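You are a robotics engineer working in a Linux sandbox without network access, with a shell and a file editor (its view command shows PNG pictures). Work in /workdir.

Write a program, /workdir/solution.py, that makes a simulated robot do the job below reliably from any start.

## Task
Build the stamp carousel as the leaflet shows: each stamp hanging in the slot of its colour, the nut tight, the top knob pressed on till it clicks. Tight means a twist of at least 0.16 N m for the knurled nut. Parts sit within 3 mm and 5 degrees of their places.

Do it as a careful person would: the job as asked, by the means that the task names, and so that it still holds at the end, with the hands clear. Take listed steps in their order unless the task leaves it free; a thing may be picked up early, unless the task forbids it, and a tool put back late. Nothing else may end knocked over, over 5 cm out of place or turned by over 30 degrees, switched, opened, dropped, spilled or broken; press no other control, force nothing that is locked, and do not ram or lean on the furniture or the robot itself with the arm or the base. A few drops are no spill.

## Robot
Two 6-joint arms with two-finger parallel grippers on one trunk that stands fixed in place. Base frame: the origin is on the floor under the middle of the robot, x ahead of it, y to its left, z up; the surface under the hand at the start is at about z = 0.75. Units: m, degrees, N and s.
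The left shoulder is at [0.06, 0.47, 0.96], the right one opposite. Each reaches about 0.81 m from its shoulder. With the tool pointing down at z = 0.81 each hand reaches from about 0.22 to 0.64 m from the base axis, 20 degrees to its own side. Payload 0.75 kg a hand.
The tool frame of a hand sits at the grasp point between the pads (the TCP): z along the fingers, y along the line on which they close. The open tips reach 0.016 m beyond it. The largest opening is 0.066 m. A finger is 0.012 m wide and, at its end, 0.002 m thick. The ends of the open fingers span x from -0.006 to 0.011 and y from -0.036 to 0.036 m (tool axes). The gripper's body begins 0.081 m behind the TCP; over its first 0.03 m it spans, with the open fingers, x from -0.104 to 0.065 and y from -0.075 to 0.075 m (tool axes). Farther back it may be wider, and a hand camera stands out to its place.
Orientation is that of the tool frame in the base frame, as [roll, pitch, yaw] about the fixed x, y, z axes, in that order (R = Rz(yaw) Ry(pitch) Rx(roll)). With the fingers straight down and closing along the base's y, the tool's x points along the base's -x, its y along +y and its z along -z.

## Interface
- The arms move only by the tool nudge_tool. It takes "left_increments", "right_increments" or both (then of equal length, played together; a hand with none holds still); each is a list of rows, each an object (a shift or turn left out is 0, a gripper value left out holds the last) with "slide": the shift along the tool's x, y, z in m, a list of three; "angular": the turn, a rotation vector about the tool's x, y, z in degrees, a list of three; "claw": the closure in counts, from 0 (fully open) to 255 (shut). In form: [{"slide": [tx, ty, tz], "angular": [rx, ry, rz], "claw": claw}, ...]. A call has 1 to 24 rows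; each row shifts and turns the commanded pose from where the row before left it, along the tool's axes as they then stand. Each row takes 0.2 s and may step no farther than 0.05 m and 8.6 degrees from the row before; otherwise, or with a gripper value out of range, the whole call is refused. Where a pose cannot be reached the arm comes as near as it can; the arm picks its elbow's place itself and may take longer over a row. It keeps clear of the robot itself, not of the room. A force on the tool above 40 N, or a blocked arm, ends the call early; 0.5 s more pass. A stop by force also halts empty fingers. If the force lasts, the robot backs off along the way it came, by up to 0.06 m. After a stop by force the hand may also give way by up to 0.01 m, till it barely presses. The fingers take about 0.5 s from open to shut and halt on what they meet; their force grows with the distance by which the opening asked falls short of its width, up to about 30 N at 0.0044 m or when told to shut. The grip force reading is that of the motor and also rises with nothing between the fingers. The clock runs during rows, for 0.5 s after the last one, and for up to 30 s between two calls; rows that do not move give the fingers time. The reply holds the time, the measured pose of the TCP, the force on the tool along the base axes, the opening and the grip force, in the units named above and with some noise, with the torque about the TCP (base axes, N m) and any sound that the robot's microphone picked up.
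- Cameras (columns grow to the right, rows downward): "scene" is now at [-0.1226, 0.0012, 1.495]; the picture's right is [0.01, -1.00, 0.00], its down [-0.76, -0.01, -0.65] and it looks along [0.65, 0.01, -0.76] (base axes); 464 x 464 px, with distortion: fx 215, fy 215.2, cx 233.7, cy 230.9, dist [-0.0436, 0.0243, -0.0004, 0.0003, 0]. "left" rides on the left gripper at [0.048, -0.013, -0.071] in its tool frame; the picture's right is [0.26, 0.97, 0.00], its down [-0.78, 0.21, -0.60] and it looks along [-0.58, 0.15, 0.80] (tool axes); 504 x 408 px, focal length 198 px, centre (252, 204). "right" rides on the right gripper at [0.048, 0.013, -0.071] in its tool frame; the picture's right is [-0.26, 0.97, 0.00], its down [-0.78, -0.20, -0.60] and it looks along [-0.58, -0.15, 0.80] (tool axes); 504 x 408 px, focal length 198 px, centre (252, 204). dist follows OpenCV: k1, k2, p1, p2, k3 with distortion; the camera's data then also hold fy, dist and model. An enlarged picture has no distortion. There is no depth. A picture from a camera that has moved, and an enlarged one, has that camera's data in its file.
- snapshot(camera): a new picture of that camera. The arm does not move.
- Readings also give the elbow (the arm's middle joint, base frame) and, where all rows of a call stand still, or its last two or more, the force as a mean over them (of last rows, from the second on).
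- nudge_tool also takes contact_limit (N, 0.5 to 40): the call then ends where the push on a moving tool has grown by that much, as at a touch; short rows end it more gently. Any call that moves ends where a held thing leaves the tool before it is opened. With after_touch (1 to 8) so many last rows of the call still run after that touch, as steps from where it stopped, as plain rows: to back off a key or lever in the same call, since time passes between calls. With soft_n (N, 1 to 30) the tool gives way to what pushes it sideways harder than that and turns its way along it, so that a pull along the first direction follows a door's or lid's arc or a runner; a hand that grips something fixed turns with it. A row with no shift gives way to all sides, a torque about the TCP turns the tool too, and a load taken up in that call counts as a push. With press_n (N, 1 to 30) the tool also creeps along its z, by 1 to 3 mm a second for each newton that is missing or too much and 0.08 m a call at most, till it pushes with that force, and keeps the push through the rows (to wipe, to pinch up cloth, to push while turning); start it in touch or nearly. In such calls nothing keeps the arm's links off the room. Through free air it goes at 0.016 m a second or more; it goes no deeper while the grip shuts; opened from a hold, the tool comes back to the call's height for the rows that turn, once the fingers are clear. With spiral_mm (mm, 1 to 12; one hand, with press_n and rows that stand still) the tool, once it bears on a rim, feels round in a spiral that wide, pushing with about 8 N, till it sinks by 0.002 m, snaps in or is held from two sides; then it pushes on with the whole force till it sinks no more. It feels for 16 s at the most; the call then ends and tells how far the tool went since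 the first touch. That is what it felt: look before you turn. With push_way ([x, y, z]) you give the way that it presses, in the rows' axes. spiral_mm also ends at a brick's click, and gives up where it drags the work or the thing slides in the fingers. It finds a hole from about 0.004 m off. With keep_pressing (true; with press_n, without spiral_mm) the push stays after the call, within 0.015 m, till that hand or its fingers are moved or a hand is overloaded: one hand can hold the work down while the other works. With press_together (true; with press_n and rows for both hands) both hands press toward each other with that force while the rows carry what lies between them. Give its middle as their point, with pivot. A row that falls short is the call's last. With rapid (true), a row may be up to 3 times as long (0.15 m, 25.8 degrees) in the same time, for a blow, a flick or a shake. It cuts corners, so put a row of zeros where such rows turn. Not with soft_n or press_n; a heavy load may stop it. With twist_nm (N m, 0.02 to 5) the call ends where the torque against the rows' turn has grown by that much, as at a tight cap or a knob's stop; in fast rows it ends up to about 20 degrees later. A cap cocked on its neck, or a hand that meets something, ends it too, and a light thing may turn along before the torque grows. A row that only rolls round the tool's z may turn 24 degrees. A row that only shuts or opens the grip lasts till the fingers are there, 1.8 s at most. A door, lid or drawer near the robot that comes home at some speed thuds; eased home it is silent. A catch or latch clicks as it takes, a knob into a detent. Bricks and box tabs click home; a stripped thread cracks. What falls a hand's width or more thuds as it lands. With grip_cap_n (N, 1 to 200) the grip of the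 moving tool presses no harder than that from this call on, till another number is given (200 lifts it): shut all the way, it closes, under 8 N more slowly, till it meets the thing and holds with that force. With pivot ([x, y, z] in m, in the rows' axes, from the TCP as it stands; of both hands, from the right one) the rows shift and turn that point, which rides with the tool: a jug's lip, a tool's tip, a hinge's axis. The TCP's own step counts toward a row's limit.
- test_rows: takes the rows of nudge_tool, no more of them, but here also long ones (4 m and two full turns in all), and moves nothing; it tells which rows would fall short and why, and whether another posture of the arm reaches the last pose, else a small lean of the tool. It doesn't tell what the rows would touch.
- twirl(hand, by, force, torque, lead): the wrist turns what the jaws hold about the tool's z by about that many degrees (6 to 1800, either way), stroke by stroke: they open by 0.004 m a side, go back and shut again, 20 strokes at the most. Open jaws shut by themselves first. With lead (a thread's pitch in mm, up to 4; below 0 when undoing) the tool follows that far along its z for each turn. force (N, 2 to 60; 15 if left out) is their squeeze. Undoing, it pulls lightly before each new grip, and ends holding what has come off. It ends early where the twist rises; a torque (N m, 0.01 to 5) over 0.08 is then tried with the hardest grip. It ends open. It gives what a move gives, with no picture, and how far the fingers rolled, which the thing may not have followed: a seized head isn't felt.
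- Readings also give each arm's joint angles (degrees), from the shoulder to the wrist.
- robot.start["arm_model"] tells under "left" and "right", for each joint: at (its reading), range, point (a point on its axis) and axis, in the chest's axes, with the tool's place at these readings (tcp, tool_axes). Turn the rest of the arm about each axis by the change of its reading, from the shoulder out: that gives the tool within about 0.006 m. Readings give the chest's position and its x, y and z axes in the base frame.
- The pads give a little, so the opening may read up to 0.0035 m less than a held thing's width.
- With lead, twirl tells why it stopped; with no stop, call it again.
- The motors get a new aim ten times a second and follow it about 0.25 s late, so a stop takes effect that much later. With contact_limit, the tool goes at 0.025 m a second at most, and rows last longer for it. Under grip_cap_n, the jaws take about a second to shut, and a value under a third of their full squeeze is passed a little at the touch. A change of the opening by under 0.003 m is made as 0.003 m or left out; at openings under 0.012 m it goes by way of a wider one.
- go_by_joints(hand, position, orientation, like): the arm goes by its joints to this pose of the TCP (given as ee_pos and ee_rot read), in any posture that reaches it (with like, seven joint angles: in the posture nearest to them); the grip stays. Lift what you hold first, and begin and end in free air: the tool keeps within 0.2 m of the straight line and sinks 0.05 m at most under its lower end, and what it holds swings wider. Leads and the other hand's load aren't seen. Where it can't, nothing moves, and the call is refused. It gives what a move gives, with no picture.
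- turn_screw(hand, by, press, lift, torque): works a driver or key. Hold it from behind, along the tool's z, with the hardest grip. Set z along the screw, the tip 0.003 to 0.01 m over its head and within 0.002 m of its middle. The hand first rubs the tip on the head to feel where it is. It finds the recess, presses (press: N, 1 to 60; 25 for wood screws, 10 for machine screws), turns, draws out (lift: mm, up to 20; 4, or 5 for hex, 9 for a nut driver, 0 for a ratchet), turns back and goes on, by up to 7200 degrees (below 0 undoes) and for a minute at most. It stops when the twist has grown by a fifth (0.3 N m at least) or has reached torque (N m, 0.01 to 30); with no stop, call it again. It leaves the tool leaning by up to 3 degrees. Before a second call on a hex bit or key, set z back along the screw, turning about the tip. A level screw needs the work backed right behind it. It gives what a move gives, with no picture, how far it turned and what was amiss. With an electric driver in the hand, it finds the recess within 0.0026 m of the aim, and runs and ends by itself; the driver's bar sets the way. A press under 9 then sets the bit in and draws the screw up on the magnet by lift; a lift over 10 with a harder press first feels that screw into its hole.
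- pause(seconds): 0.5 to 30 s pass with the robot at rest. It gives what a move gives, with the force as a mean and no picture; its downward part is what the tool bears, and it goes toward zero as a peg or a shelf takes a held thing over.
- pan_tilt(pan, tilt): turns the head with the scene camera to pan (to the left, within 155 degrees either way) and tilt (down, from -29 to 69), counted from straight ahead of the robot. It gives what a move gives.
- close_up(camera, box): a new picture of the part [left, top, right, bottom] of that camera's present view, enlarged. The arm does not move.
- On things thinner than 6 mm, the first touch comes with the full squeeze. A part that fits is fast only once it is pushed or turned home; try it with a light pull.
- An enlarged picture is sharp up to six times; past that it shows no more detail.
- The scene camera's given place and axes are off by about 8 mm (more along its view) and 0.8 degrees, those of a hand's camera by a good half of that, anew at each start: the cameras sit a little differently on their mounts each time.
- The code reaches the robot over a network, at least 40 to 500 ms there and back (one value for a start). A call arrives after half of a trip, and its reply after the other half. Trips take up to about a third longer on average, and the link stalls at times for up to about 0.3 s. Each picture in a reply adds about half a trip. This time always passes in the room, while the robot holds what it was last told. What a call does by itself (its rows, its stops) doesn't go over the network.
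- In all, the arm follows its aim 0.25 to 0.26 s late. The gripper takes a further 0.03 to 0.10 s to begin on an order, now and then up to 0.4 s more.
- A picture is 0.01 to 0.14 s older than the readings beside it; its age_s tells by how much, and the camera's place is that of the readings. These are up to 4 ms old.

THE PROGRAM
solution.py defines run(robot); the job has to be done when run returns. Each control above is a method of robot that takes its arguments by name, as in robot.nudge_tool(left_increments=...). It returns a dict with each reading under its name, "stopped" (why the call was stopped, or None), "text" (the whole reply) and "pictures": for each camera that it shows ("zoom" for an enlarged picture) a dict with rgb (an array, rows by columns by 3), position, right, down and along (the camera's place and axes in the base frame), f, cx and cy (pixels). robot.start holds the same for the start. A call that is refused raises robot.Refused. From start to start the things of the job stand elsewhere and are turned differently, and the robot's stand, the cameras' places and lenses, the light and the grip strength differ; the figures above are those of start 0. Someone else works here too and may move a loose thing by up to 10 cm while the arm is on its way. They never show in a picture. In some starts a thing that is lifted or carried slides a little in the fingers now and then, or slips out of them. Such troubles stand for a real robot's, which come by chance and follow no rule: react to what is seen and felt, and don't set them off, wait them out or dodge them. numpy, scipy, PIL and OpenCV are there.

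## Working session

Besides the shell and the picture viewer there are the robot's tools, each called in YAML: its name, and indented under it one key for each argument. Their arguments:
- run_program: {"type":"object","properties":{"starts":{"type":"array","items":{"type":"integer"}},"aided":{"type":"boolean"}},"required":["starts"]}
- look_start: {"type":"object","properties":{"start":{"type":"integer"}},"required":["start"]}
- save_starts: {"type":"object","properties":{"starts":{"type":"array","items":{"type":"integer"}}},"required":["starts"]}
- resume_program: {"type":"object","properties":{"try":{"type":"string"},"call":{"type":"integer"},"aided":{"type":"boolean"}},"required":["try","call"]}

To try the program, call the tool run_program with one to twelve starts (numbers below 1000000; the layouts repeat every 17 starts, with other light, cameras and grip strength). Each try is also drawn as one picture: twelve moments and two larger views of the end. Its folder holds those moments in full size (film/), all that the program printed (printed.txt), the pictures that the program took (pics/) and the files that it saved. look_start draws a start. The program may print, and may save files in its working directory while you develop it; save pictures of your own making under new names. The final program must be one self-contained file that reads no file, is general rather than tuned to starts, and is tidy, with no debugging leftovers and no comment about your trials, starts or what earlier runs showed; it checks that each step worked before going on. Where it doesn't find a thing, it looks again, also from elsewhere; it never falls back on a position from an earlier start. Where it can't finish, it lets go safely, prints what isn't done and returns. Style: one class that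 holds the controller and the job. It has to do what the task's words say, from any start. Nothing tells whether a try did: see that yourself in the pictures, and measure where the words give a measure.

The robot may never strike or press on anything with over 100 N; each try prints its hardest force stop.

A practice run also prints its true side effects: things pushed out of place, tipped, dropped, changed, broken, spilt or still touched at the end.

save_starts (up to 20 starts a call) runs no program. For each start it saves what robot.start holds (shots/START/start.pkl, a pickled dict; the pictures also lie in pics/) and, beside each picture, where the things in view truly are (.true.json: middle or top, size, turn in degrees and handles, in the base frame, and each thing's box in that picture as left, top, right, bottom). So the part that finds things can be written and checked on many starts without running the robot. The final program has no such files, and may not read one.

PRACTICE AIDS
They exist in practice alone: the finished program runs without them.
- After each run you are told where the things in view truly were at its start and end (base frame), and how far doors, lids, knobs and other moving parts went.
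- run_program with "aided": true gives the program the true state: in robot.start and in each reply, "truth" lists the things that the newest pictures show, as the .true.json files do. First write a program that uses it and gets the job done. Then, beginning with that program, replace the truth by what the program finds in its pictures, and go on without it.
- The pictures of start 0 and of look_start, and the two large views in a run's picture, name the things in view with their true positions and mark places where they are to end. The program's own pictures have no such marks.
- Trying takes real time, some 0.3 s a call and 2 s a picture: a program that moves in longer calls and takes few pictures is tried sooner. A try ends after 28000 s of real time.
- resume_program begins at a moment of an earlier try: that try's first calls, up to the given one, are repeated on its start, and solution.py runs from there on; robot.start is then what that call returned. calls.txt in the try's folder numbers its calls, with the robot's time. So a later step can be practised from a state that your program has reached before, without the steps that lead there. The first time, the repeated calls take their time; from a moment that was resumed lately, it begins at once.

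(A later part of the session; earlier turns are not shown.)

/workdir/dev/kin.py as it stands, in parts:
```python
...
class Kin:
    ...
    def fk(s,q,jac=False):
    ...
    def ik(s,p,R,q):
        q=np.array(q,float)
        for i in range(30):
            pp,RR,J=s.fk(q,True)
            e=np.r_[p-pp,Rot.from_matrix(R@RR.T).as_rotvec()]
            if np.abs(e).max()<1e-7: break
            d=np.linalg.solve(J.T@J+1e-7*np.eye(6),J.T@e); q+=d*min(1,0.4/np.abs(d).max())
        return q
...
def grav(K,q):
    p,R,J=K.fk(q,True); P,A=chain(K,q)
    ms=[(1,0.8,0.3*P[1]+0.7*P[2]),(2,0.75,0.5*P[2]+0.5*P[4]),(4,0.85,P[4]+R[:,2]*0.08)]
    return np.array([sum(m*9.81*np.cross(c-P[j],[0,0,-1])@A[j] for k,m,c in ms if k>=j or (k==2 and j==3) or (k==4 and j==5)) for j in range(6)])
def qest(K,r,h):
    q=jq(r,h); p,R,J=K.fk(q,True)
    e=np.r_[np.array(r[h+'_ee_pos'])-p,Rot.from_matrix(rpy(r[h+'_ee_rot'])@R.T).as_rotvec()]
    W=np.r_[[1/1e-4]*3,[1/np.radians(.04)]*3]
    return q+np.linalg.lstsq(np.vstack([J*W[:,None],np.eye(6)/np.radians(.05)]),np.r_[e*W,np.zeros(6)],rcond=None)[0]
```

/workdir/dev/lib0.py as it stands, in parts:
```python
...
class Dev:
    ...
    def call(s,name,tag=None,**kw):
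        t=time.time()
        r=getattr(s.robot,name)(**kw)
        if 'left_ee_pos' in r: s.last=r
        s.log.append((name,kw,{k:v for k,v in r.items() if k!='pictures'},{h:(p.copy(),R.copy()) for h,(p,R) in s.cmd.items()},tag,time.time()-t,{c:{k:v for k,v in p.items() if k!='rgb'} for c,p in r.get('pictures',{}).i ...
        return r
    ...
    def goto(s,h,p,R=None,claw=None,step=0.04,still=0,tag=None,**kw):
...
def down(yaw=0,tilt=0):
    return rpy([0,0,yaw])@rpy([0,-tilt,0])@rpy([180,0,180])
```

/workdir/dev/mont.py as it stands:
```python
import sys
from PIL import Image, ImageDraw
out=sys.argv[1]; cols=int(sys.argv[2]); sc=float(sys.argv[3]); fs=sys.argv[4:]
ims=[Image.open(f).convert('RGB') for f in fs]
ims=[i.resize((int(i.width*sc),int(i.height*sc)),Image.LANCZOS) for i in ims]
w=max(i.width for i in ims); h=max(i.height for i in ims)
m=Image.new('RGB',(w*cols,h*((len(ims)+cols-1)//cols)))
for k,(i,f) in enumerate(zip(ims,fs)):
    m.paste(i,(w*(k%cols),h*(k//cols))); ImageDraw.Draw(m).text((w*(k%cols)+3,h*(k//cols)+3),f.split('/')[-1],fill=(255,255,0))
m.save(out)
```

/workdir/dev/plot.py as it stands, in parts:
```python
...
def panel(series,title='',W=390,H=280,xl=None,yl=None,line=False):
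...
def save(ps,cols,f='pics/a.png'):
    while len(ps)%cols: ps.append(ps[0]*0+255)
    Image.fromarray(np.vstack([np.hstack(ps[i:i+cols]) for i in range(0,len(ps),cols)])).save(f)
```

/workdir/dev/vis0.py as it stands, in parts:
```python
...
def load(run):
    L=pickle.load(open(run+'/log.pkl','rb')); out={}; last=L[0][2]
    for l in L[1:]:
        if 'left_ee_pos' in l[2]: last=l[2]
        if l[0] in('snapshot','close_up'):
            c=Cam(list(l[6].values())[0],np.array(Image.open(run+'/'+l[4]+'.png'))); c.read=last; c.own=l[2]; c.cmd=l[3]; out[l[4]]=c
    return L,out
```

```bash
cd /workdir; cat > dev/an7.py <<'E'
import sys; sys.path.insert(0,'dev')
from kin import *; import pickle, plot
np.set_printoptions(suppress=True,precision=2,linewidth=220)
ps=[[] for j in range(6)]
for s in (0,7):
    out,st=pickle.load(open(f'runs/011_start{s}/out.pkl','rb'))
    for h in('left','right'):
        K=Kin(st['arm_model'][h],np.array(st['chest position'])); rows=[]; E={}
        for hh,kind,qt,q0,qc,r,r2,r3 in out:
            if hh!=h: continue
            qm=qest(K,r2,h); p,R=K.fk(qt); er=(np.array(r2[h+'_ee_pos'])-p)*1e3
            rows.append((np.degrees(qt-q0),np.degrees(qm-qt),np.degrees(qc-qm),grav(K,qm))); E.setdefault(kind,[]).append(er)
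            if r3 and h=='left': print('creep',np.degrees(qest(K,r3,h)-qm),'settle',np.degrees(qm-qest(K,r,h)),np.degrees(qt-q0),round(r2['clock']-r['clock'],1))
        print(s,h,{k:np.sqrt((np.array(v)**2).mean(0)) for k,v in E.items()})
        a=np.array(rows)
        for j in range(6):
            ps[j].append(plot.panel([(np.clip(a[:,0,j],-1.5,1.5),a[:,1,j])],f'{s} {h} j{j} err vs step',W=380,H=200,yl=(-.5,.5)))
plot.save(sum(ps,[]),4)
E
python3 dev/an7.py; tail -3 runs/011_start0/calls.txt | cut -c1-200
```

```text
creep [ 0.03 -0.08  0.08 -0.05 -0.02  0.03] settle [ 0.   -0.09  0.15  0.   -0.05  0.  ] [ 0.16 -0.29  0.95 -0.05 -0.51  0.28] 1.2
creep [ 0.02  0.   -0.05  0.01 -0.02  0.01] settle [ 0.08  0.16 -0.15 -0.01 -0.13  0.09] [ 0.13  0.2  -0.11  0.16 -0.12 -0.01] 1.2
creep [ 0.01 -0.08  0.09  0.   -0.02  0.01] settle [ 0.07 -0.33  0.46 -0.21 -0.28  0.22] [ 0.22 -0.83  1.59 -0.2  -0.91  0.03] 1.1
creep [ 0.02  0.01 -0.09  0.   -0.01 -0.05] settle [ 0.    0.12 -0.23  0.01  0.18 -0.1 ] [ 0.11  0.27 -0.79  0.11  0.18 -0.12] 1.1
creep [ 0.02  0.03 -0.11  0.    0.05  0.01] settle [ 0.11  0.02 -0.05 -0.17  0.04  0.28] [ 0.08  0.39 -0.72 -0.09  0.11  0.33] 1.1
0 left {'far': array([0.8 , 0.97, 0.75]), 'long': array([0.89, 0.55, 1.19]), 'second': array([0.84, 0.41, 1.62]), 'first': array([0.76, 0.55, 1.71])}
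0 right {'far': array([0.87, 0.97, 0.79]), 'long': array([0.97, 0.35, 0.92]), 'second': array([1.25, 0.45, 1.93]), 'first': array([0.81, 0.55, 1.17])}
creep [ 0.05 -0.11  0.15  0.01  0.02  0.03] settle [ 0.03 -0.09  0.1  -0.01 -0.01  0.02] [ 0.07 -0.31  0.61 -0.1  -0.02  0.04] 1.2
creep [ 0.03  0.04 -0.12 -0.01 -0.01  0.02] settle [ 0.    0.09 -0.16  0.05 -0.02 -0.01] [ 0.2   0.3  -0.46  0.19 -0.11  0.23] 1.3
creep [ 0.01 -0.1   0.13  0.   -0.05  0.01] settle [ 0.08 -0.24  0.23 -0.14 -0.01  0.03] [ 0.05 -1.14  1.99 -0.3  -0.46  0.2 ] 1.3
creep [ 0.01  0.01 -0.11 -0.02 -0.01 -0.05] settle [ 0.08  0.09 -0.12 -0.11  0.01  0.12] [ 0.25  0.17 -0.06 -0.16 -0.45  0.41] 1.2
creep [ 0.01 -0.07  0.06 -0.1  -0.03  0.02] settle [-0.02 -0.1   0.09 -0.   -0.   -0.01] [-0.07 -0.14  0.42 -0.19 -0.11  0.04] 1.2
7 left {'far': array([0.95, 1.58, 1.17]), 'long': array([1.16, 0.48, 1.64]), 'second': array([0.96, 0.48, 2.03]), 'first': array([0.63, 0.33, 2.11])}
7 right {'far': array([1.44, 1.01, 1.46]), 'long': array([1.14, 0.61, 2.72]), 'second': array([1.02, 0.47, 1.99]), 'first': array([0.65, 0.44, 2.12])}
190 217.3 s go_by_joints
191 218.4 s pause
192 221.1 s nudge_tool
```

View /workdir/pics/a.png

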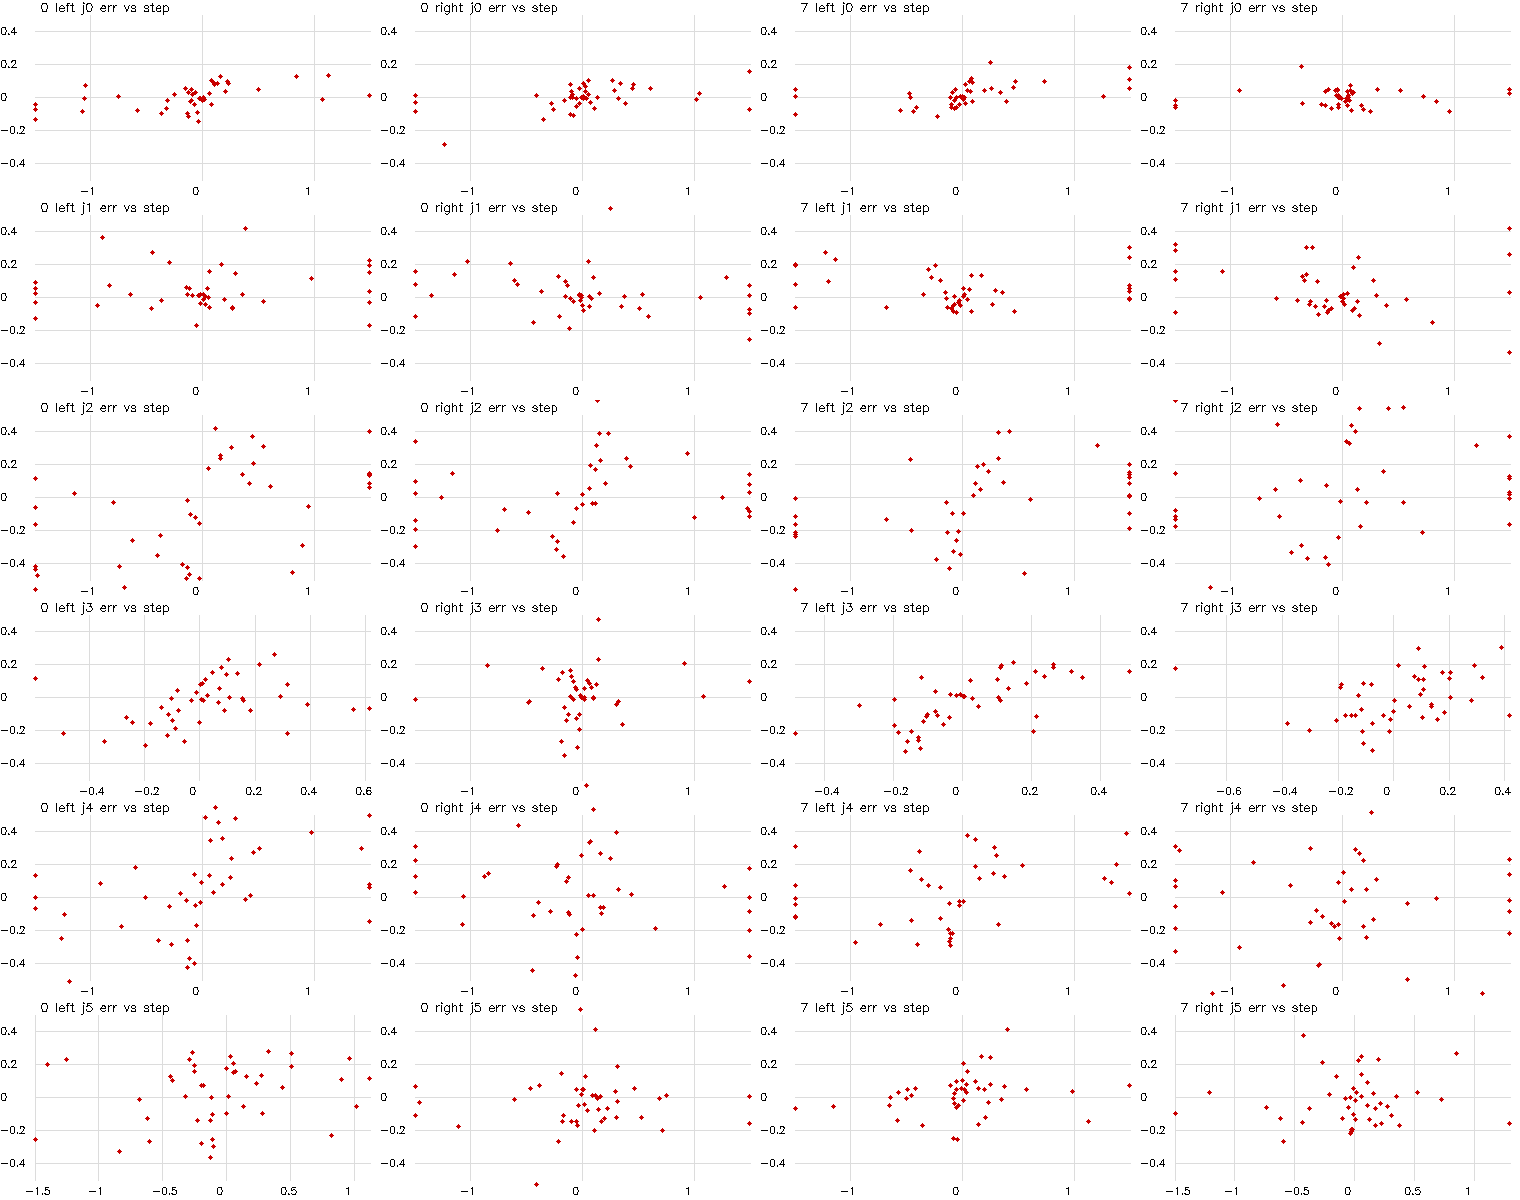

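```bash
cd /workdir; cat > dev/an8.py <<'E'
import sys; sys.path.insert(0,'dev')
from kin import *; import pickle, plot
from scipy.optimize import least_squares
np.set_printoptions(suppress=True,precision=3,linewidth=220)
S=[]
for s in (0,7):
    out,st=pickle.load(open(f'runs/011_start{s}/out.pkl','rb'))
    for h in('left','right'):
        K=Kin(st['arm_model'][h],np.array(st['chest position'])); rows=[]
        for hh,kind,qt,q0,qc,r,r2,r3 in out:
            if hh!=h: continue
            qm=qest(K,r2,h); rows.append((np.degrees(qm-q0),np.degrees(qc-qm),grav(K,qm),np.degrees(qm)))
        S.append(np.array(rows))
ps=[];A=np.concatenate(S);res=[]
for j in range(6):
    def f(x,a): return x[0]+x[1]*a[:,2,j]+(x[2]+x[3]*np.abs(a[:,2,j]))*np.tanh(a[:,0,j]/x[4])+x[5]*np.tanh(a[:,0,j]/2)
    so=least_squares(lambda x:np.r_[f(x,A)-A[:,1,j],x[[0,2]]*.2],[0,0,.2,0,.1,0],loss='soft_l1',f_scale=.1); e=f(so.x,A)-A[:,1,j]; print(j,so.x,e.std()); res.append(e)
    ps.append(plot.panel([(np.clip(a[:,0,j],-1.5,1.5),a[:,1,j]-so.x[0]-so.x[1]*a[:,2,j]) for a in S],f'j{j} e-centre vs motion',W=520,H=330))
print(np.corrcoef(res))
plot.save(ps,3)
E
python3 dev/an8.py
```

```text
0 [-0.005  0.01   0.122 -0.217  0.018 -0.018] 0.07425210821698623
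1 [-0.083 -0.177  0.399  0.09   0.036  0.09 ] 0.3547534192254236
2 [-0.272 -0.022  0.518 -0.032  0.05   0.095] 0.2888587012317547
3 [  0.     44.339  -0.089 -25.627  -0.041  -0.105] 0.1341601042432743
4 [-0.013 -0.314  0.099  0.045  0.027  0.133] 0.26120960510595415
5 [ 0.006 -0.     0.104  0.     0.033 -0.011] 0.18088451164079677
[[ 1.     0.067 -0.127 -0.462  0.073  0.491]
 [ 0.067  1.    -0.45   0.054  0.408 -0.036]
 [-0.127 -0.45   1.     0.011 -0.862 -0.078]
 [-0.462  0.054  0.011  1.    -0.032 -0.445]
 [ 0.073  0.408 -0.862 -0.032  1.     0.034]
 [ 0.491 -0.036 -0.078 -0.445  0.034  1.   ]]
```

View /workdir/pics/a.png

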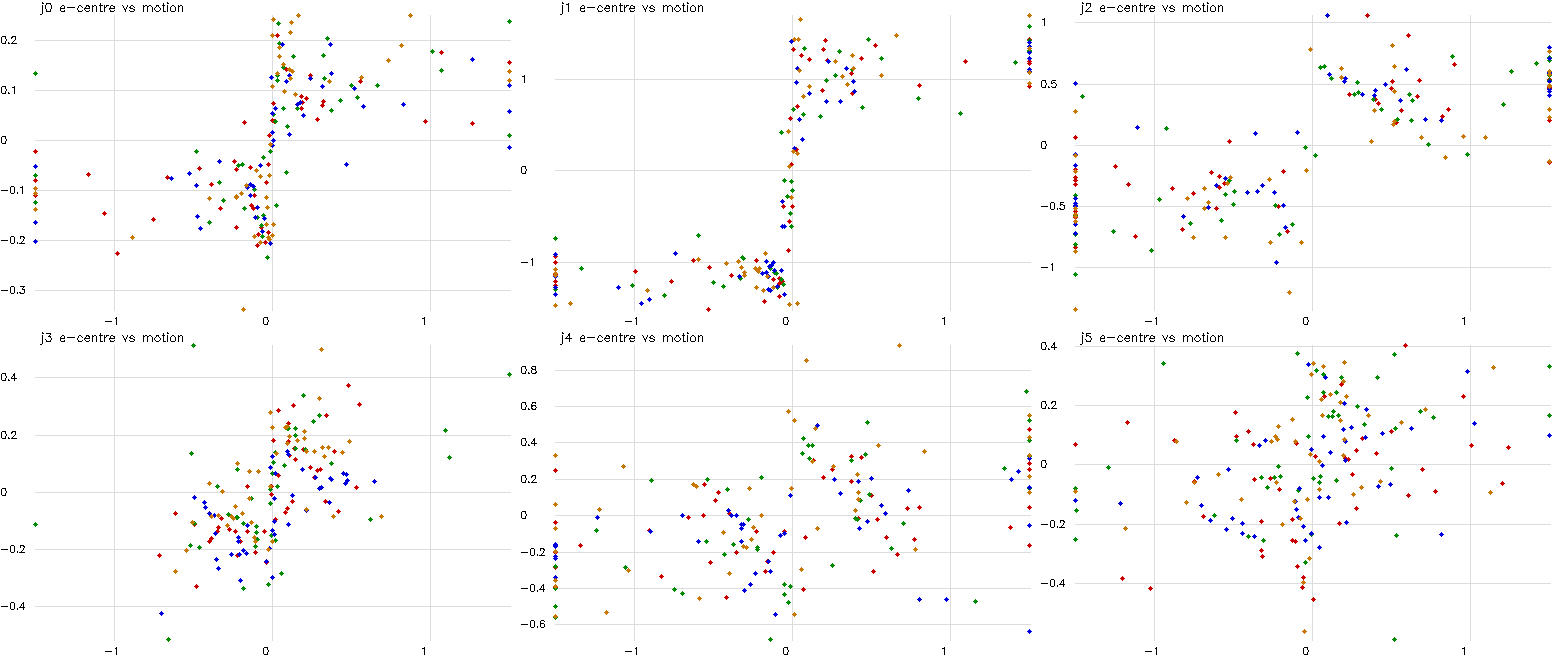

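```bash
cd /workdir; cat > dev/an9.py <<'E'
import sys; sys.path.insert(0,'dev')
import numpy as np, cv2
from PIL import Image
outs=[]
for name,pts,rd in (('d1z',[(145,181),(181,272),(276,289),(342,221),(316,126),(213,102)],38.),('d2z',[(226,279),(303,259),(328,185),(272,124),(188,144),(167,223)],26.)):
    im=np.array(Image.open(f'runs/005_start0/{name}.png').convert('RGB')); P=[]
    for u,v in pts:
        c=im[v,u].astype(float); m=(np.linalg.norm(im-c,axis=2)<22).astype(np.uint8); n,lab,st,ce=cv2.connectedComponentsWithStats(m); P.append(ce[lab[v,u]])
    a=np.radians(np.arange(6)*60); S=5
    Q=np.c_[400+S*rd*np.cos(a),400-S*rd*np.sin(a)]
    H,_=cv2.findHomography(np.array(P),Q); o=cv2.warpPerspective(im,H,(800,800),flags=cv2.INTER_CUBIC)
    print(np.abs(cv2.perspectiveTransform(np.array(P)[None],H)[0]-Q).max()/S)
    for r in range(10,81,10): cv2.circle(o,(400,400),r*S,(255,255,255),1)
    outs.append(o)
Image.fromarray(np.hstack(outs)).save('pics/a.png')
E
python3 dev/an9.py; python3 dev/mont.py pics/m.png 2 1.5 runs/005_start0/{s3y,p0z,s3,g0z}.png
```

```text
0.438774413524493
0.4710082159569879
```

View /workdir/pics/a.png

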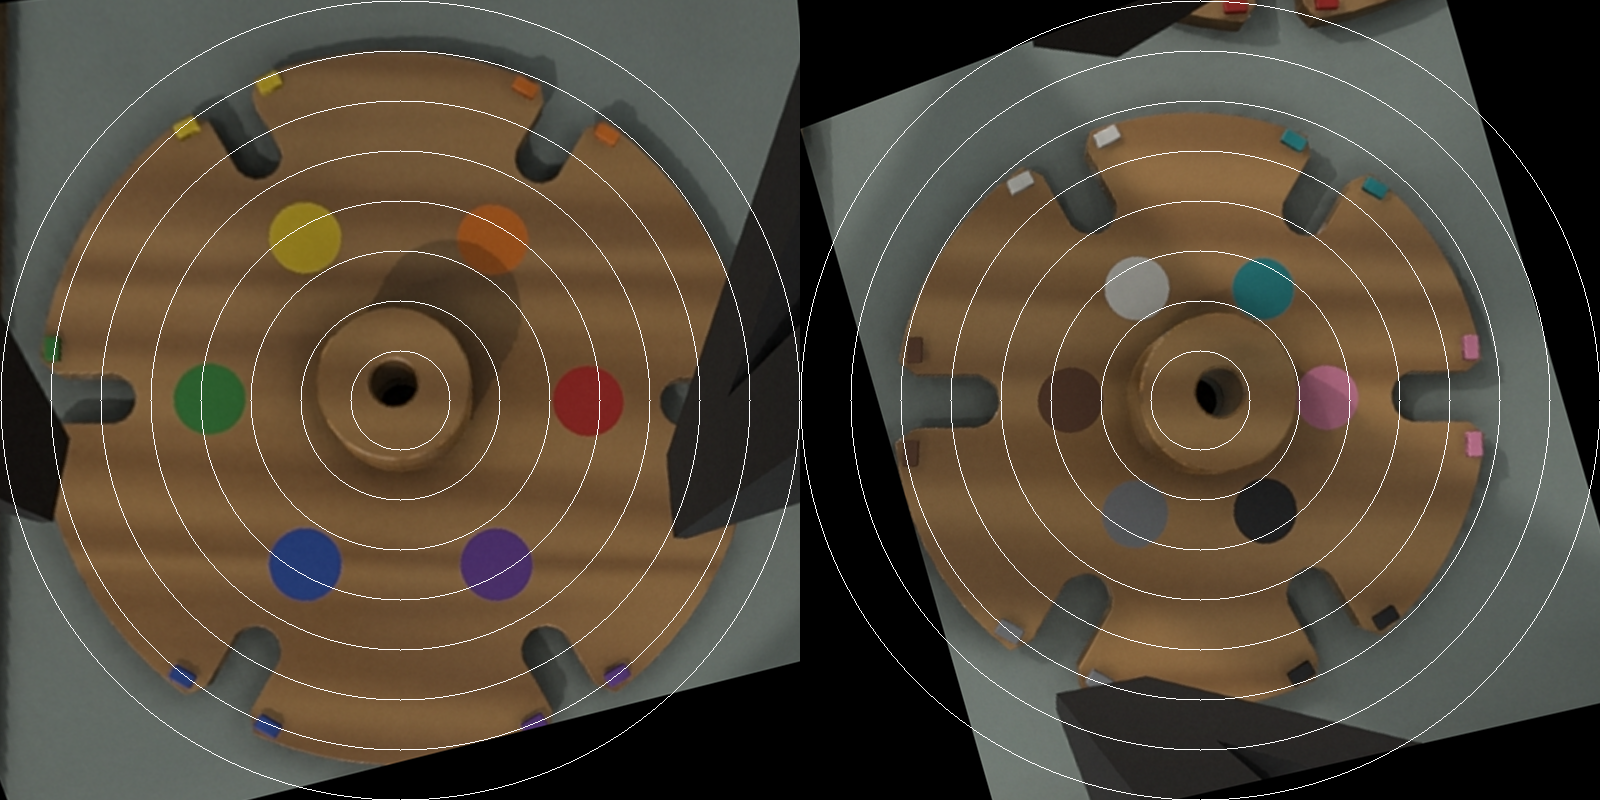

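View /workdir/pics/m.png

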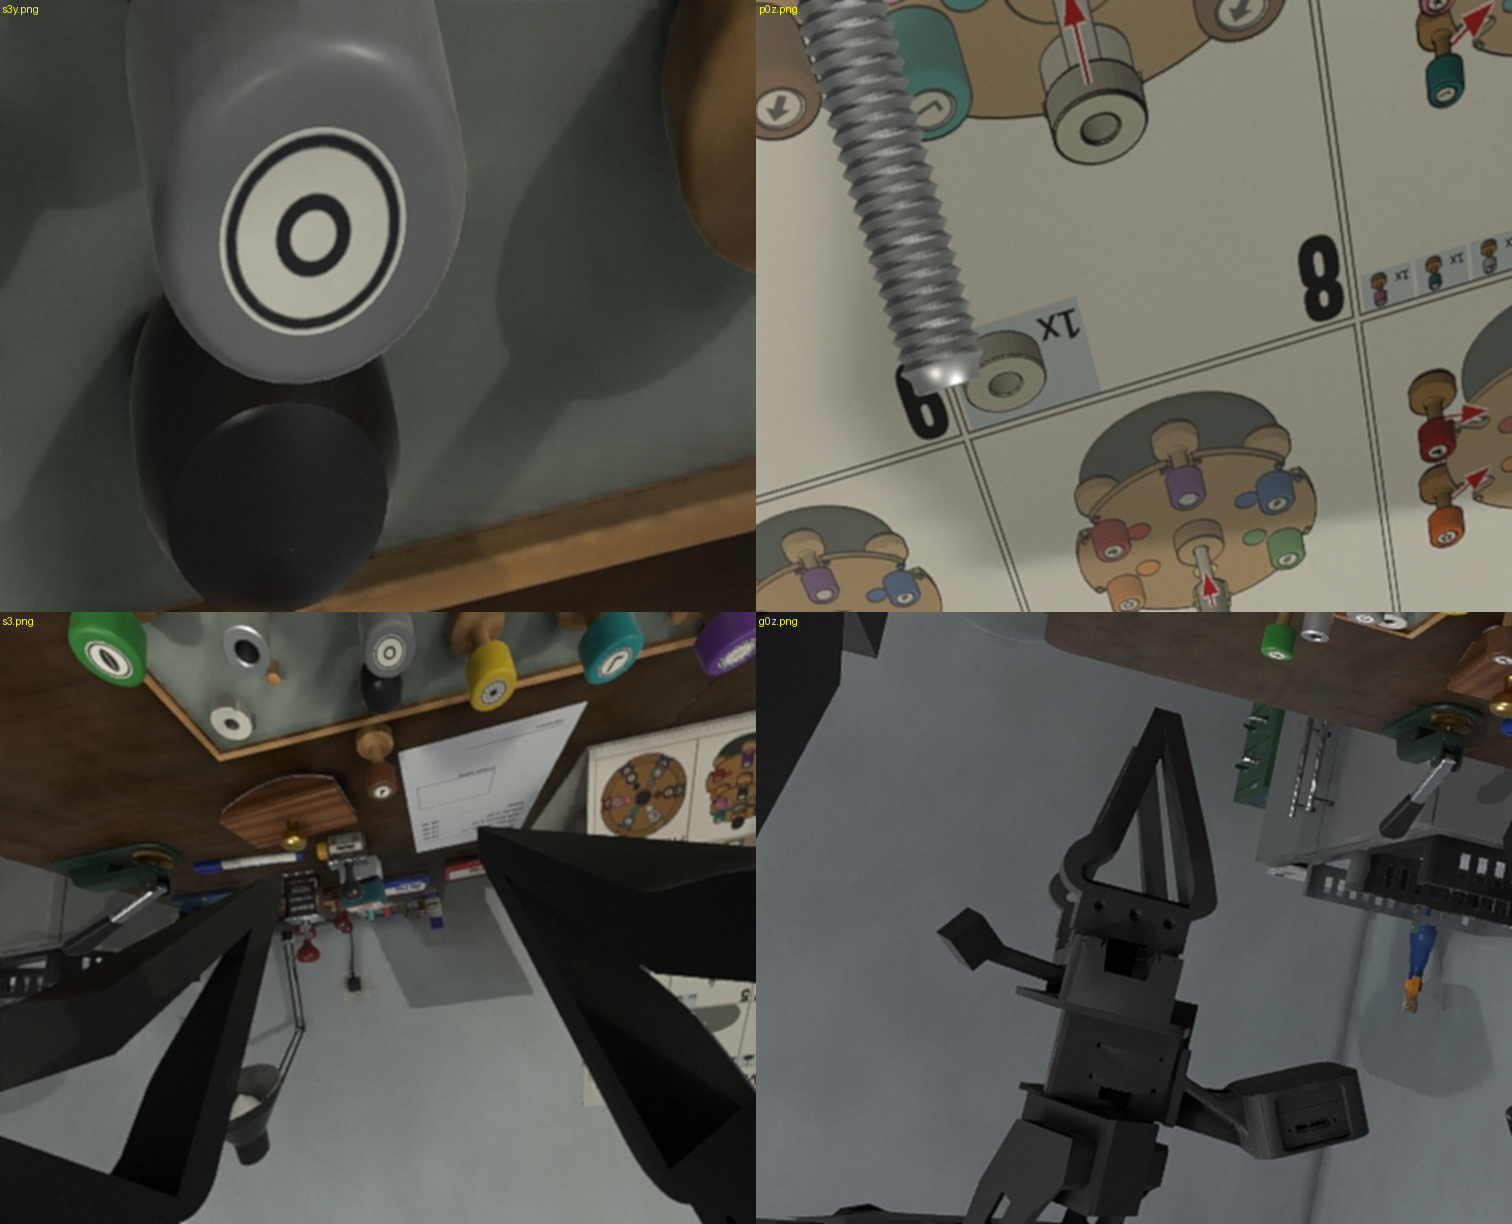

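```bash
cd /workdir; python3 - <<'E'
import pickle,numpy as np
L=pickle.load(open('runs/005_start0/log.pkl','rb'))
for l in L[1:]:
    if l[0] in('snapshot','close_up') and l[4] in('s0','s0z'): print(l[4],l[1],l[6],{k:v for k,v in l[2].items() if k not in('truth',)})
L=pickle.load(open('runs/006_start1/log.pkl','rb'))
for l in L[1:]:
    if l[0] in('snapshot','close_up') and l[4] in('scene','sz_a'): print(l[4],l[1],l[6])
E
python3 -c "import numpy,scipy,cv2,sys;print(numpy.__version__,scipy.__version__,cv2.__version__,sys.version)"
```

```text
s0 {'camera': 'right'} {'right': {'position': array([ 0.1944, -0.194 ,  0.8418]), 'right': array([0.1781, 0.9648, 0.1934]), 'down': array([ 0.1122, -0.2152,  0.9701]), 'along': array([ 0.9776, -0.1511, -0.1466]), 'f': 197.6, 'cx': 252.0, 'cy': 204.0, 'age_s': 0.093}} {'stopped': None, 'text': 'taken', 'taken': ''}
s0z {'camera': 'right', 'box': [194, 96, 308, 189]} {'zoom': {'position': array([ 0.1944, -0.1941,  0.8417]), 'right': array([0.178 , 0.9649, 0.1929]), 'down': array([ 0.1124, -0.2147,  0.9702]), 'along': array([ 0.9776, -0.151 , -0.1467]), 'f': 867.1, 'cx': 256.4, 'cy': 473.8, 'age_s': 0.101}} {'stopped': None, 'text': '4.39 times; it has an f, cx and cy of its own', '4.39 times; it has an f, cx and cy of its own': ''}
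scene {'camera': 'scene'} {'scene': {'position': array([-0.1155,  0.0037,  1.5067]), 'right': array([ 0.0399, -0.9992,  0.    ]), 'down': array([-0.6654, -0.0265, -0.746 ]), 'along': array([ 0.7454,  0.0297, -0.6659]), 'f': 195.1, 'cx': 233.7, 'cy': 230.9, 'fy': 195.4, 'dist': array([-0.0436,  0.0243, -0.0004,  0.0003,  0.    ]), 'model': 'radial', 'age_s': 0.031}}
sz_a {'camera': 'scene', 'box': [217, 225, 301, 309]} {'zoom': {'position': array([-0.1155,  0.0037,  1.5067]), 'right': array([ 0.0399, -0.9992,  0.    ]), 'down': array([-0.6654, -0.0266, -0.746 ]), 'along': array([ 0.7454,  0.0298, -0.6659]), 'f': 1067.1, 'cx': 92.1, 'cy': 32.5, 'age_s': 0.049}}
2.3.5 1.16.1 4.12.0 3.13.15 (main, Aug  5 2026, 12:25:43) [GCC 15.3.0]
```

```bash
cd /workdir; cat dev/lib0.py dev/kin.py > solution.py; cat >> solution.py <<'E'
def band(g):
    c=np.array([0,-0.083-0.177*g[1],-0.35,0,-0.3*g[4],0]); w=np.array([.11,.42+.09*abs(g[1]),.42,.1,.12,.1])
    return np.radians(c),np.radians(w)
def run(robot):
    d=Dev(robot); st=robot.start; rng=np.random.default_rng(int(st['left_ee_pos'][0]*1e4))
    out=[]
    for h,sg in (('left',1),('right',-1)):
        K=Kin(st['arm_model'][h],np.array(st['chest position'])); sh=np.array([.06,.47*sg])
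        def go(qt,kind):
            qm=qest(K,d.last,h); c,w=band(grav(K,qt)); dr=np.clip((qt-qm)/np.radians(.05),-1,1)
            qc=qt+c+w*dr; p,R=K.fk(qc)
            if kind=='far':
                r=d.call('go_by_joints',hand=h,position=p.tolist(),orientation=Rot.from_matrix(R).as_euler('xyz',degrees=True).tolist(),like=np.degrees(np.insert(qc,2,0)).tolist())
                r=d.call('pause',seconds=0.5)
            else:
                p0,R0=d.cmd[h]
                rows=[{'slide':(R0.T@(p-p0)).tolist(),'angular':Rot.from_matrix(R0.T@R).as_rotvec(degrees=True).tolist()}]
                rows+=[{'angular':[0,0,a]} for a in (.7,-1.4,.7,0)]
                r=d.call('nudge_tool',**{h+'_increments':rows})
            d.cmd[h]=(p,R)
            r3=d.call('pause',seconds=1.5) if kind=='long' else None
            out.append((h,kind,qt,qm,qc,r,r,r3))
        for k in range(7):
            tilt=rng.uniform(0,40); z=rng.uniform(.89,.97)
            dmax=np.sqrt(.595**2-(z+.2*np.cos(np.radians(tilt))-.96)**2)+.2*np.sin(np.radians(tilt))
            dist=rng.uniform(.33,dmax-.02) if k%2 else dmax-rng.uniform(0.005,.03)
            az=-sg*rng.uniform(-10,15); 
            if dist>.55: az=-sg*rng.uniform(25,30); z=max(z,.97); dist-=.015
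            p=np.r_[sh+dist*np.array([np.cos(np.radians(az)),np.sin(np.radians(az))]),z]; R=down(az,tilt)
            q=K.ik(p,R,[np.radians(abs(az)),.3,1.2,0,.5,0])
            go(q,'far')
            for m in range(4):
                qt=K.ik(p+rng.normal(size=3)*(0.004 if m%2 else 0.0015),R,q)
                go(qt,'long' if m==0 else 'first'); go(qt,'second')
        d.goto(h,np.r_[0.25,.5*sg,1.05],down())
    pickle.dump((out,{k:v for k,v in st.items() if k!='pictures'}),open('out.pkl','wb'))
E
```

```text
(no output)
```

run_program:
  starts: [0,7]
  aided: true

```text
start 0: the program ran to its end; ended at 266 s after 156 calls; force stops 0; side effects: none; picture: runs/012_start0/film.png
truly, at the start (base frame, m): carousel foot middle [0.494, -0.01, 0.839], turned -68.0 degrees; short sleeve middle [0.375, -0.424, 0.773], turned 49.0 degrees; large slotted disc middle [0.472, 0.395, 0.764], turned -88.0 degrees; knob stamp middle [0.428, -0.317, 0.781], turned -70.0 degrees; knob stamp middle [0.381, -0.13, 0.781], turned -174.0 degrees; knob stamp middle [0.513, -0.257, 0.781], turned -16.0 degrees; knob stamp middle [0.458, -0.412, 0.781], turned 74.0 degrees; knob stamp middle [0.397, -0.264, 0.781], turned -150.0 degrees; knob stamp middle [0.525, -0.138, 0.781], turned 23.0 degrees; long sleeve middle [0.469, -0.362, 0.78], turned 140.0 degrees; small slotted disc middle [0.454, 0.24, 0.764], turned -2.0 degrees; knob stamp middle [0.334, -0.207, 0.776], turned -102.0 degrees; knob stamp middle [0.513, -0.201, 0.781], turned -53.0 degrees; knob stamp middle [0.455, -0.145, 0.781], turned -16.0 degrees; knob stamp middle [0.579, -0.322, 0.776], turned 66.0 degrees; knob stamp middle [0.482, -0.306, 0.781], turned 147.0 degrees
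truly, at the end (base frame, m): carousel foot middle [0.494, -0.01, 0.839], turned -68.0 degrees; short sleeve middle [0.375, -0.424, 0.773], turned 49.0 degrees; large slotted disc middle [0.472, 0.395, 0.764], turned -88.0 degrees; knob stamp middle [0.428, -0.317, 0.781], turned -70.0 degrees; knob stamp middle [0.381, -0.13, 0.781], turned -174.0 degrees; knob stamp middle [0.513, -0.257, 0.781], turned -16.0 degrees; knob stamp middle [0.458, -0.412, 0.781], turned 74.0 degrees; knob stamp middle [0.397, -0.264, 0.781], turned -150.0 degrees; knob stamp middle [0.525, -0.138, 0.781], turned 23.0 degrees; long sleeve middle [0.469, -0.362, 0.78], turned 140.0 degrees; small slotted disc middle [0.454, 0.24, 0.764], turned -2.0 degrees; knob stamp middle [0.334, -0.207, 0.776], turned -102.0 degrees; knob stamp middle [0.513, -0.201, 0.781], turned -53.0 degrees; knob stamp middle [0.455, -0.145, 0.781], turned -16.0 degrees; knob stamp middle [0.579, -0.322, 0.776], turned 66.0 degrees; knob stamp middle [0.482, -0.306, 0.781], turned 147.0 degrees

start 7: the program ran to its end; ended at 282 s after 156 calls; force stops 0; side effects: none; picture: runs/012_start7/film.png
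truly, at the start (base frame, m): carousel foot middle [0.453, 0.202, 0.839], turned 115.0 degrees; short sleeve middle [0.523, -0.141, 0.768], turned -109.0 degrees; large slotted disc middle [0.45, 0.543, 0.764], turned -93.0 degrees; knob stamp middle [0.487, -0.22, 0.781], turned -105.0 degrees; knob stamp middle [0.347, 0.055, 0.781], turned -53.0 degrees; knob stamp middle [0.463, -0.057, 0.781], turned -16.0 degrees; knob stamp middle [0.405, -0.001, 0.781], turned 21.0 degrees; knob stamp middle [0.321, -0.107, 0.781], turned -11.0 degrees; knob stamp middle [0.463, 0.055, 0.781], turned 95.0 degrees; long sleeve middle [0.32, -0.205, 0.78], turned -110.0 degrees; small slotted disc middle [0.441, 0.376, 0.764], turned -93.0 degrees; knob stamp middle [0.282, 0.001, 0.776], turned -56.0 degrees; knob stamp middle [0.463, -0.001, 0.781], turned -53.0 degrees; knob stamp middle [0.405, 0.055, 0.781], turned -16.0 degrees; knob stamp middle [0.463, -0.113, 0.781], turned 21.0 degrees; knob stamp middle [0.405, -0.057, 0.781], turned 58.0 degrees
truly, at the end (base frame, m): carousel foot middle [0.453, 0.202, 0.839], turned 115.0 degrees; short sleeve middle [0.523, -0.141, 0.768], turned -109.0 degrees; large slotted disc middle [0.45, 0.543, 0.764], turned -93.0 degrees; knob stamp middle [0.487, -0.22, 0.781], turned -105.0 degrees; knob stamp middle [0.347, 0.055, 0.781], turned -53.0 degrees; knob stamp middle [0.463, -0.057, 0.781], turned -16.0 degrees; knob stamp middle [0.405, -0.001, 0.781], turned 21.0 degrees; knob stamp middle [0.321, -0.107, 0.781], turned -11.0 degrees; knob stamp middle [0.463, 0.055, 0.781], turned 95.0 degrees; long sleeve middle [0.32, -0.205, 0.78], turned -110.0 degrees; small slotted disc middle [0.441, 0.376, 0.764],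 turned -93.0 degrees; knob stamp middle [0.282, 0.001, 0.776], turned -56.0 degrees; knob stamp middle [0.463, -0.001, 0.781], turned -53.0 degrees; knob stamp middle [0.405, 0.055, 0.781], turned -16.0 degrees; knob stamp middle [0.463, -0.113, 0.781], turned 21.0 degrees; knob stamp middle [0.405, -0.057, 0.781], turned 58.0 degrees
```

```bash
cd /workdir; sed -i 's/011_/012_/' dev/an7.py dev/an8.py; python3 dev/an7.py | grep -v creep; python3 dev/an8.py
```

```text
0 left {'far': array([0.37, 0.4 , 0.4 ]), 'long': array([0.75, 0.36, 0.8 ]), 'second': array([0.52, 0.49, 0.83]), 'first': array([0.7 , 0.73, 0.94])}
0 right {'far': array([0.28, 0.36, 0.41]), 'long': array([0.54, 0.54, 0.58]), 'second': array([0.78, 0.51, 0.91]), 'first': array([0.71, 0.53, 0.77])}
7 left {'far': array([0.36, 0.37, 0.3 ]), 'long': array([0.77, 0.69, 0.35]), 'second': array([0.49, 0.44, 0.62]), 'first': array([0.5 , 0.39, 0.89])}
7 right {'far': array([0.77, 0.39, 0.92]), 'long': array([0.52, 0.5 , 1.12]), 'second': array([0.52, 0.5 , 1.64]), 'first': array([0.66, 0.6 , 0.92])}
0 [ 0.004 -3.308  0.073  0.271  0.017  0.048] 0.0800697511312562
1 [-0.174 -0.164  0.392  0.084  0.031  0.057] 0.4480032625833272
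2 [ 0.142 -0.141  0.803 -0.138  0.049  0.035] 0.2984242614399885
3 [-0.016 26.2    0.068  7.234  0.04  -0.481] 0.19351993393255837
4 [ 0.012 -0.477  0.078 -0.369  0.     0.137] 0.1978398933989475
5 [  -0.    -273.439   -0.46   -10.042    1.41     0.469] 0.2864414537693495
[[ 1.    -0.015  0.049 -0.362 -0.029  0.375]
 [-0.015  1.    -0.458  0.045  0.303 -0.069]
 [ 0.049 -0.458  1.    -0.022 -0.724 -0.026]
 [-0.362  0.045 -0.022  1.     0.031 -0.677]
 [-0.029  0.303 -0.724  0.031  1.     0.038]
 [ 0.375 -0.069 -0.026 -0.677  0.038  1.   ]]
```

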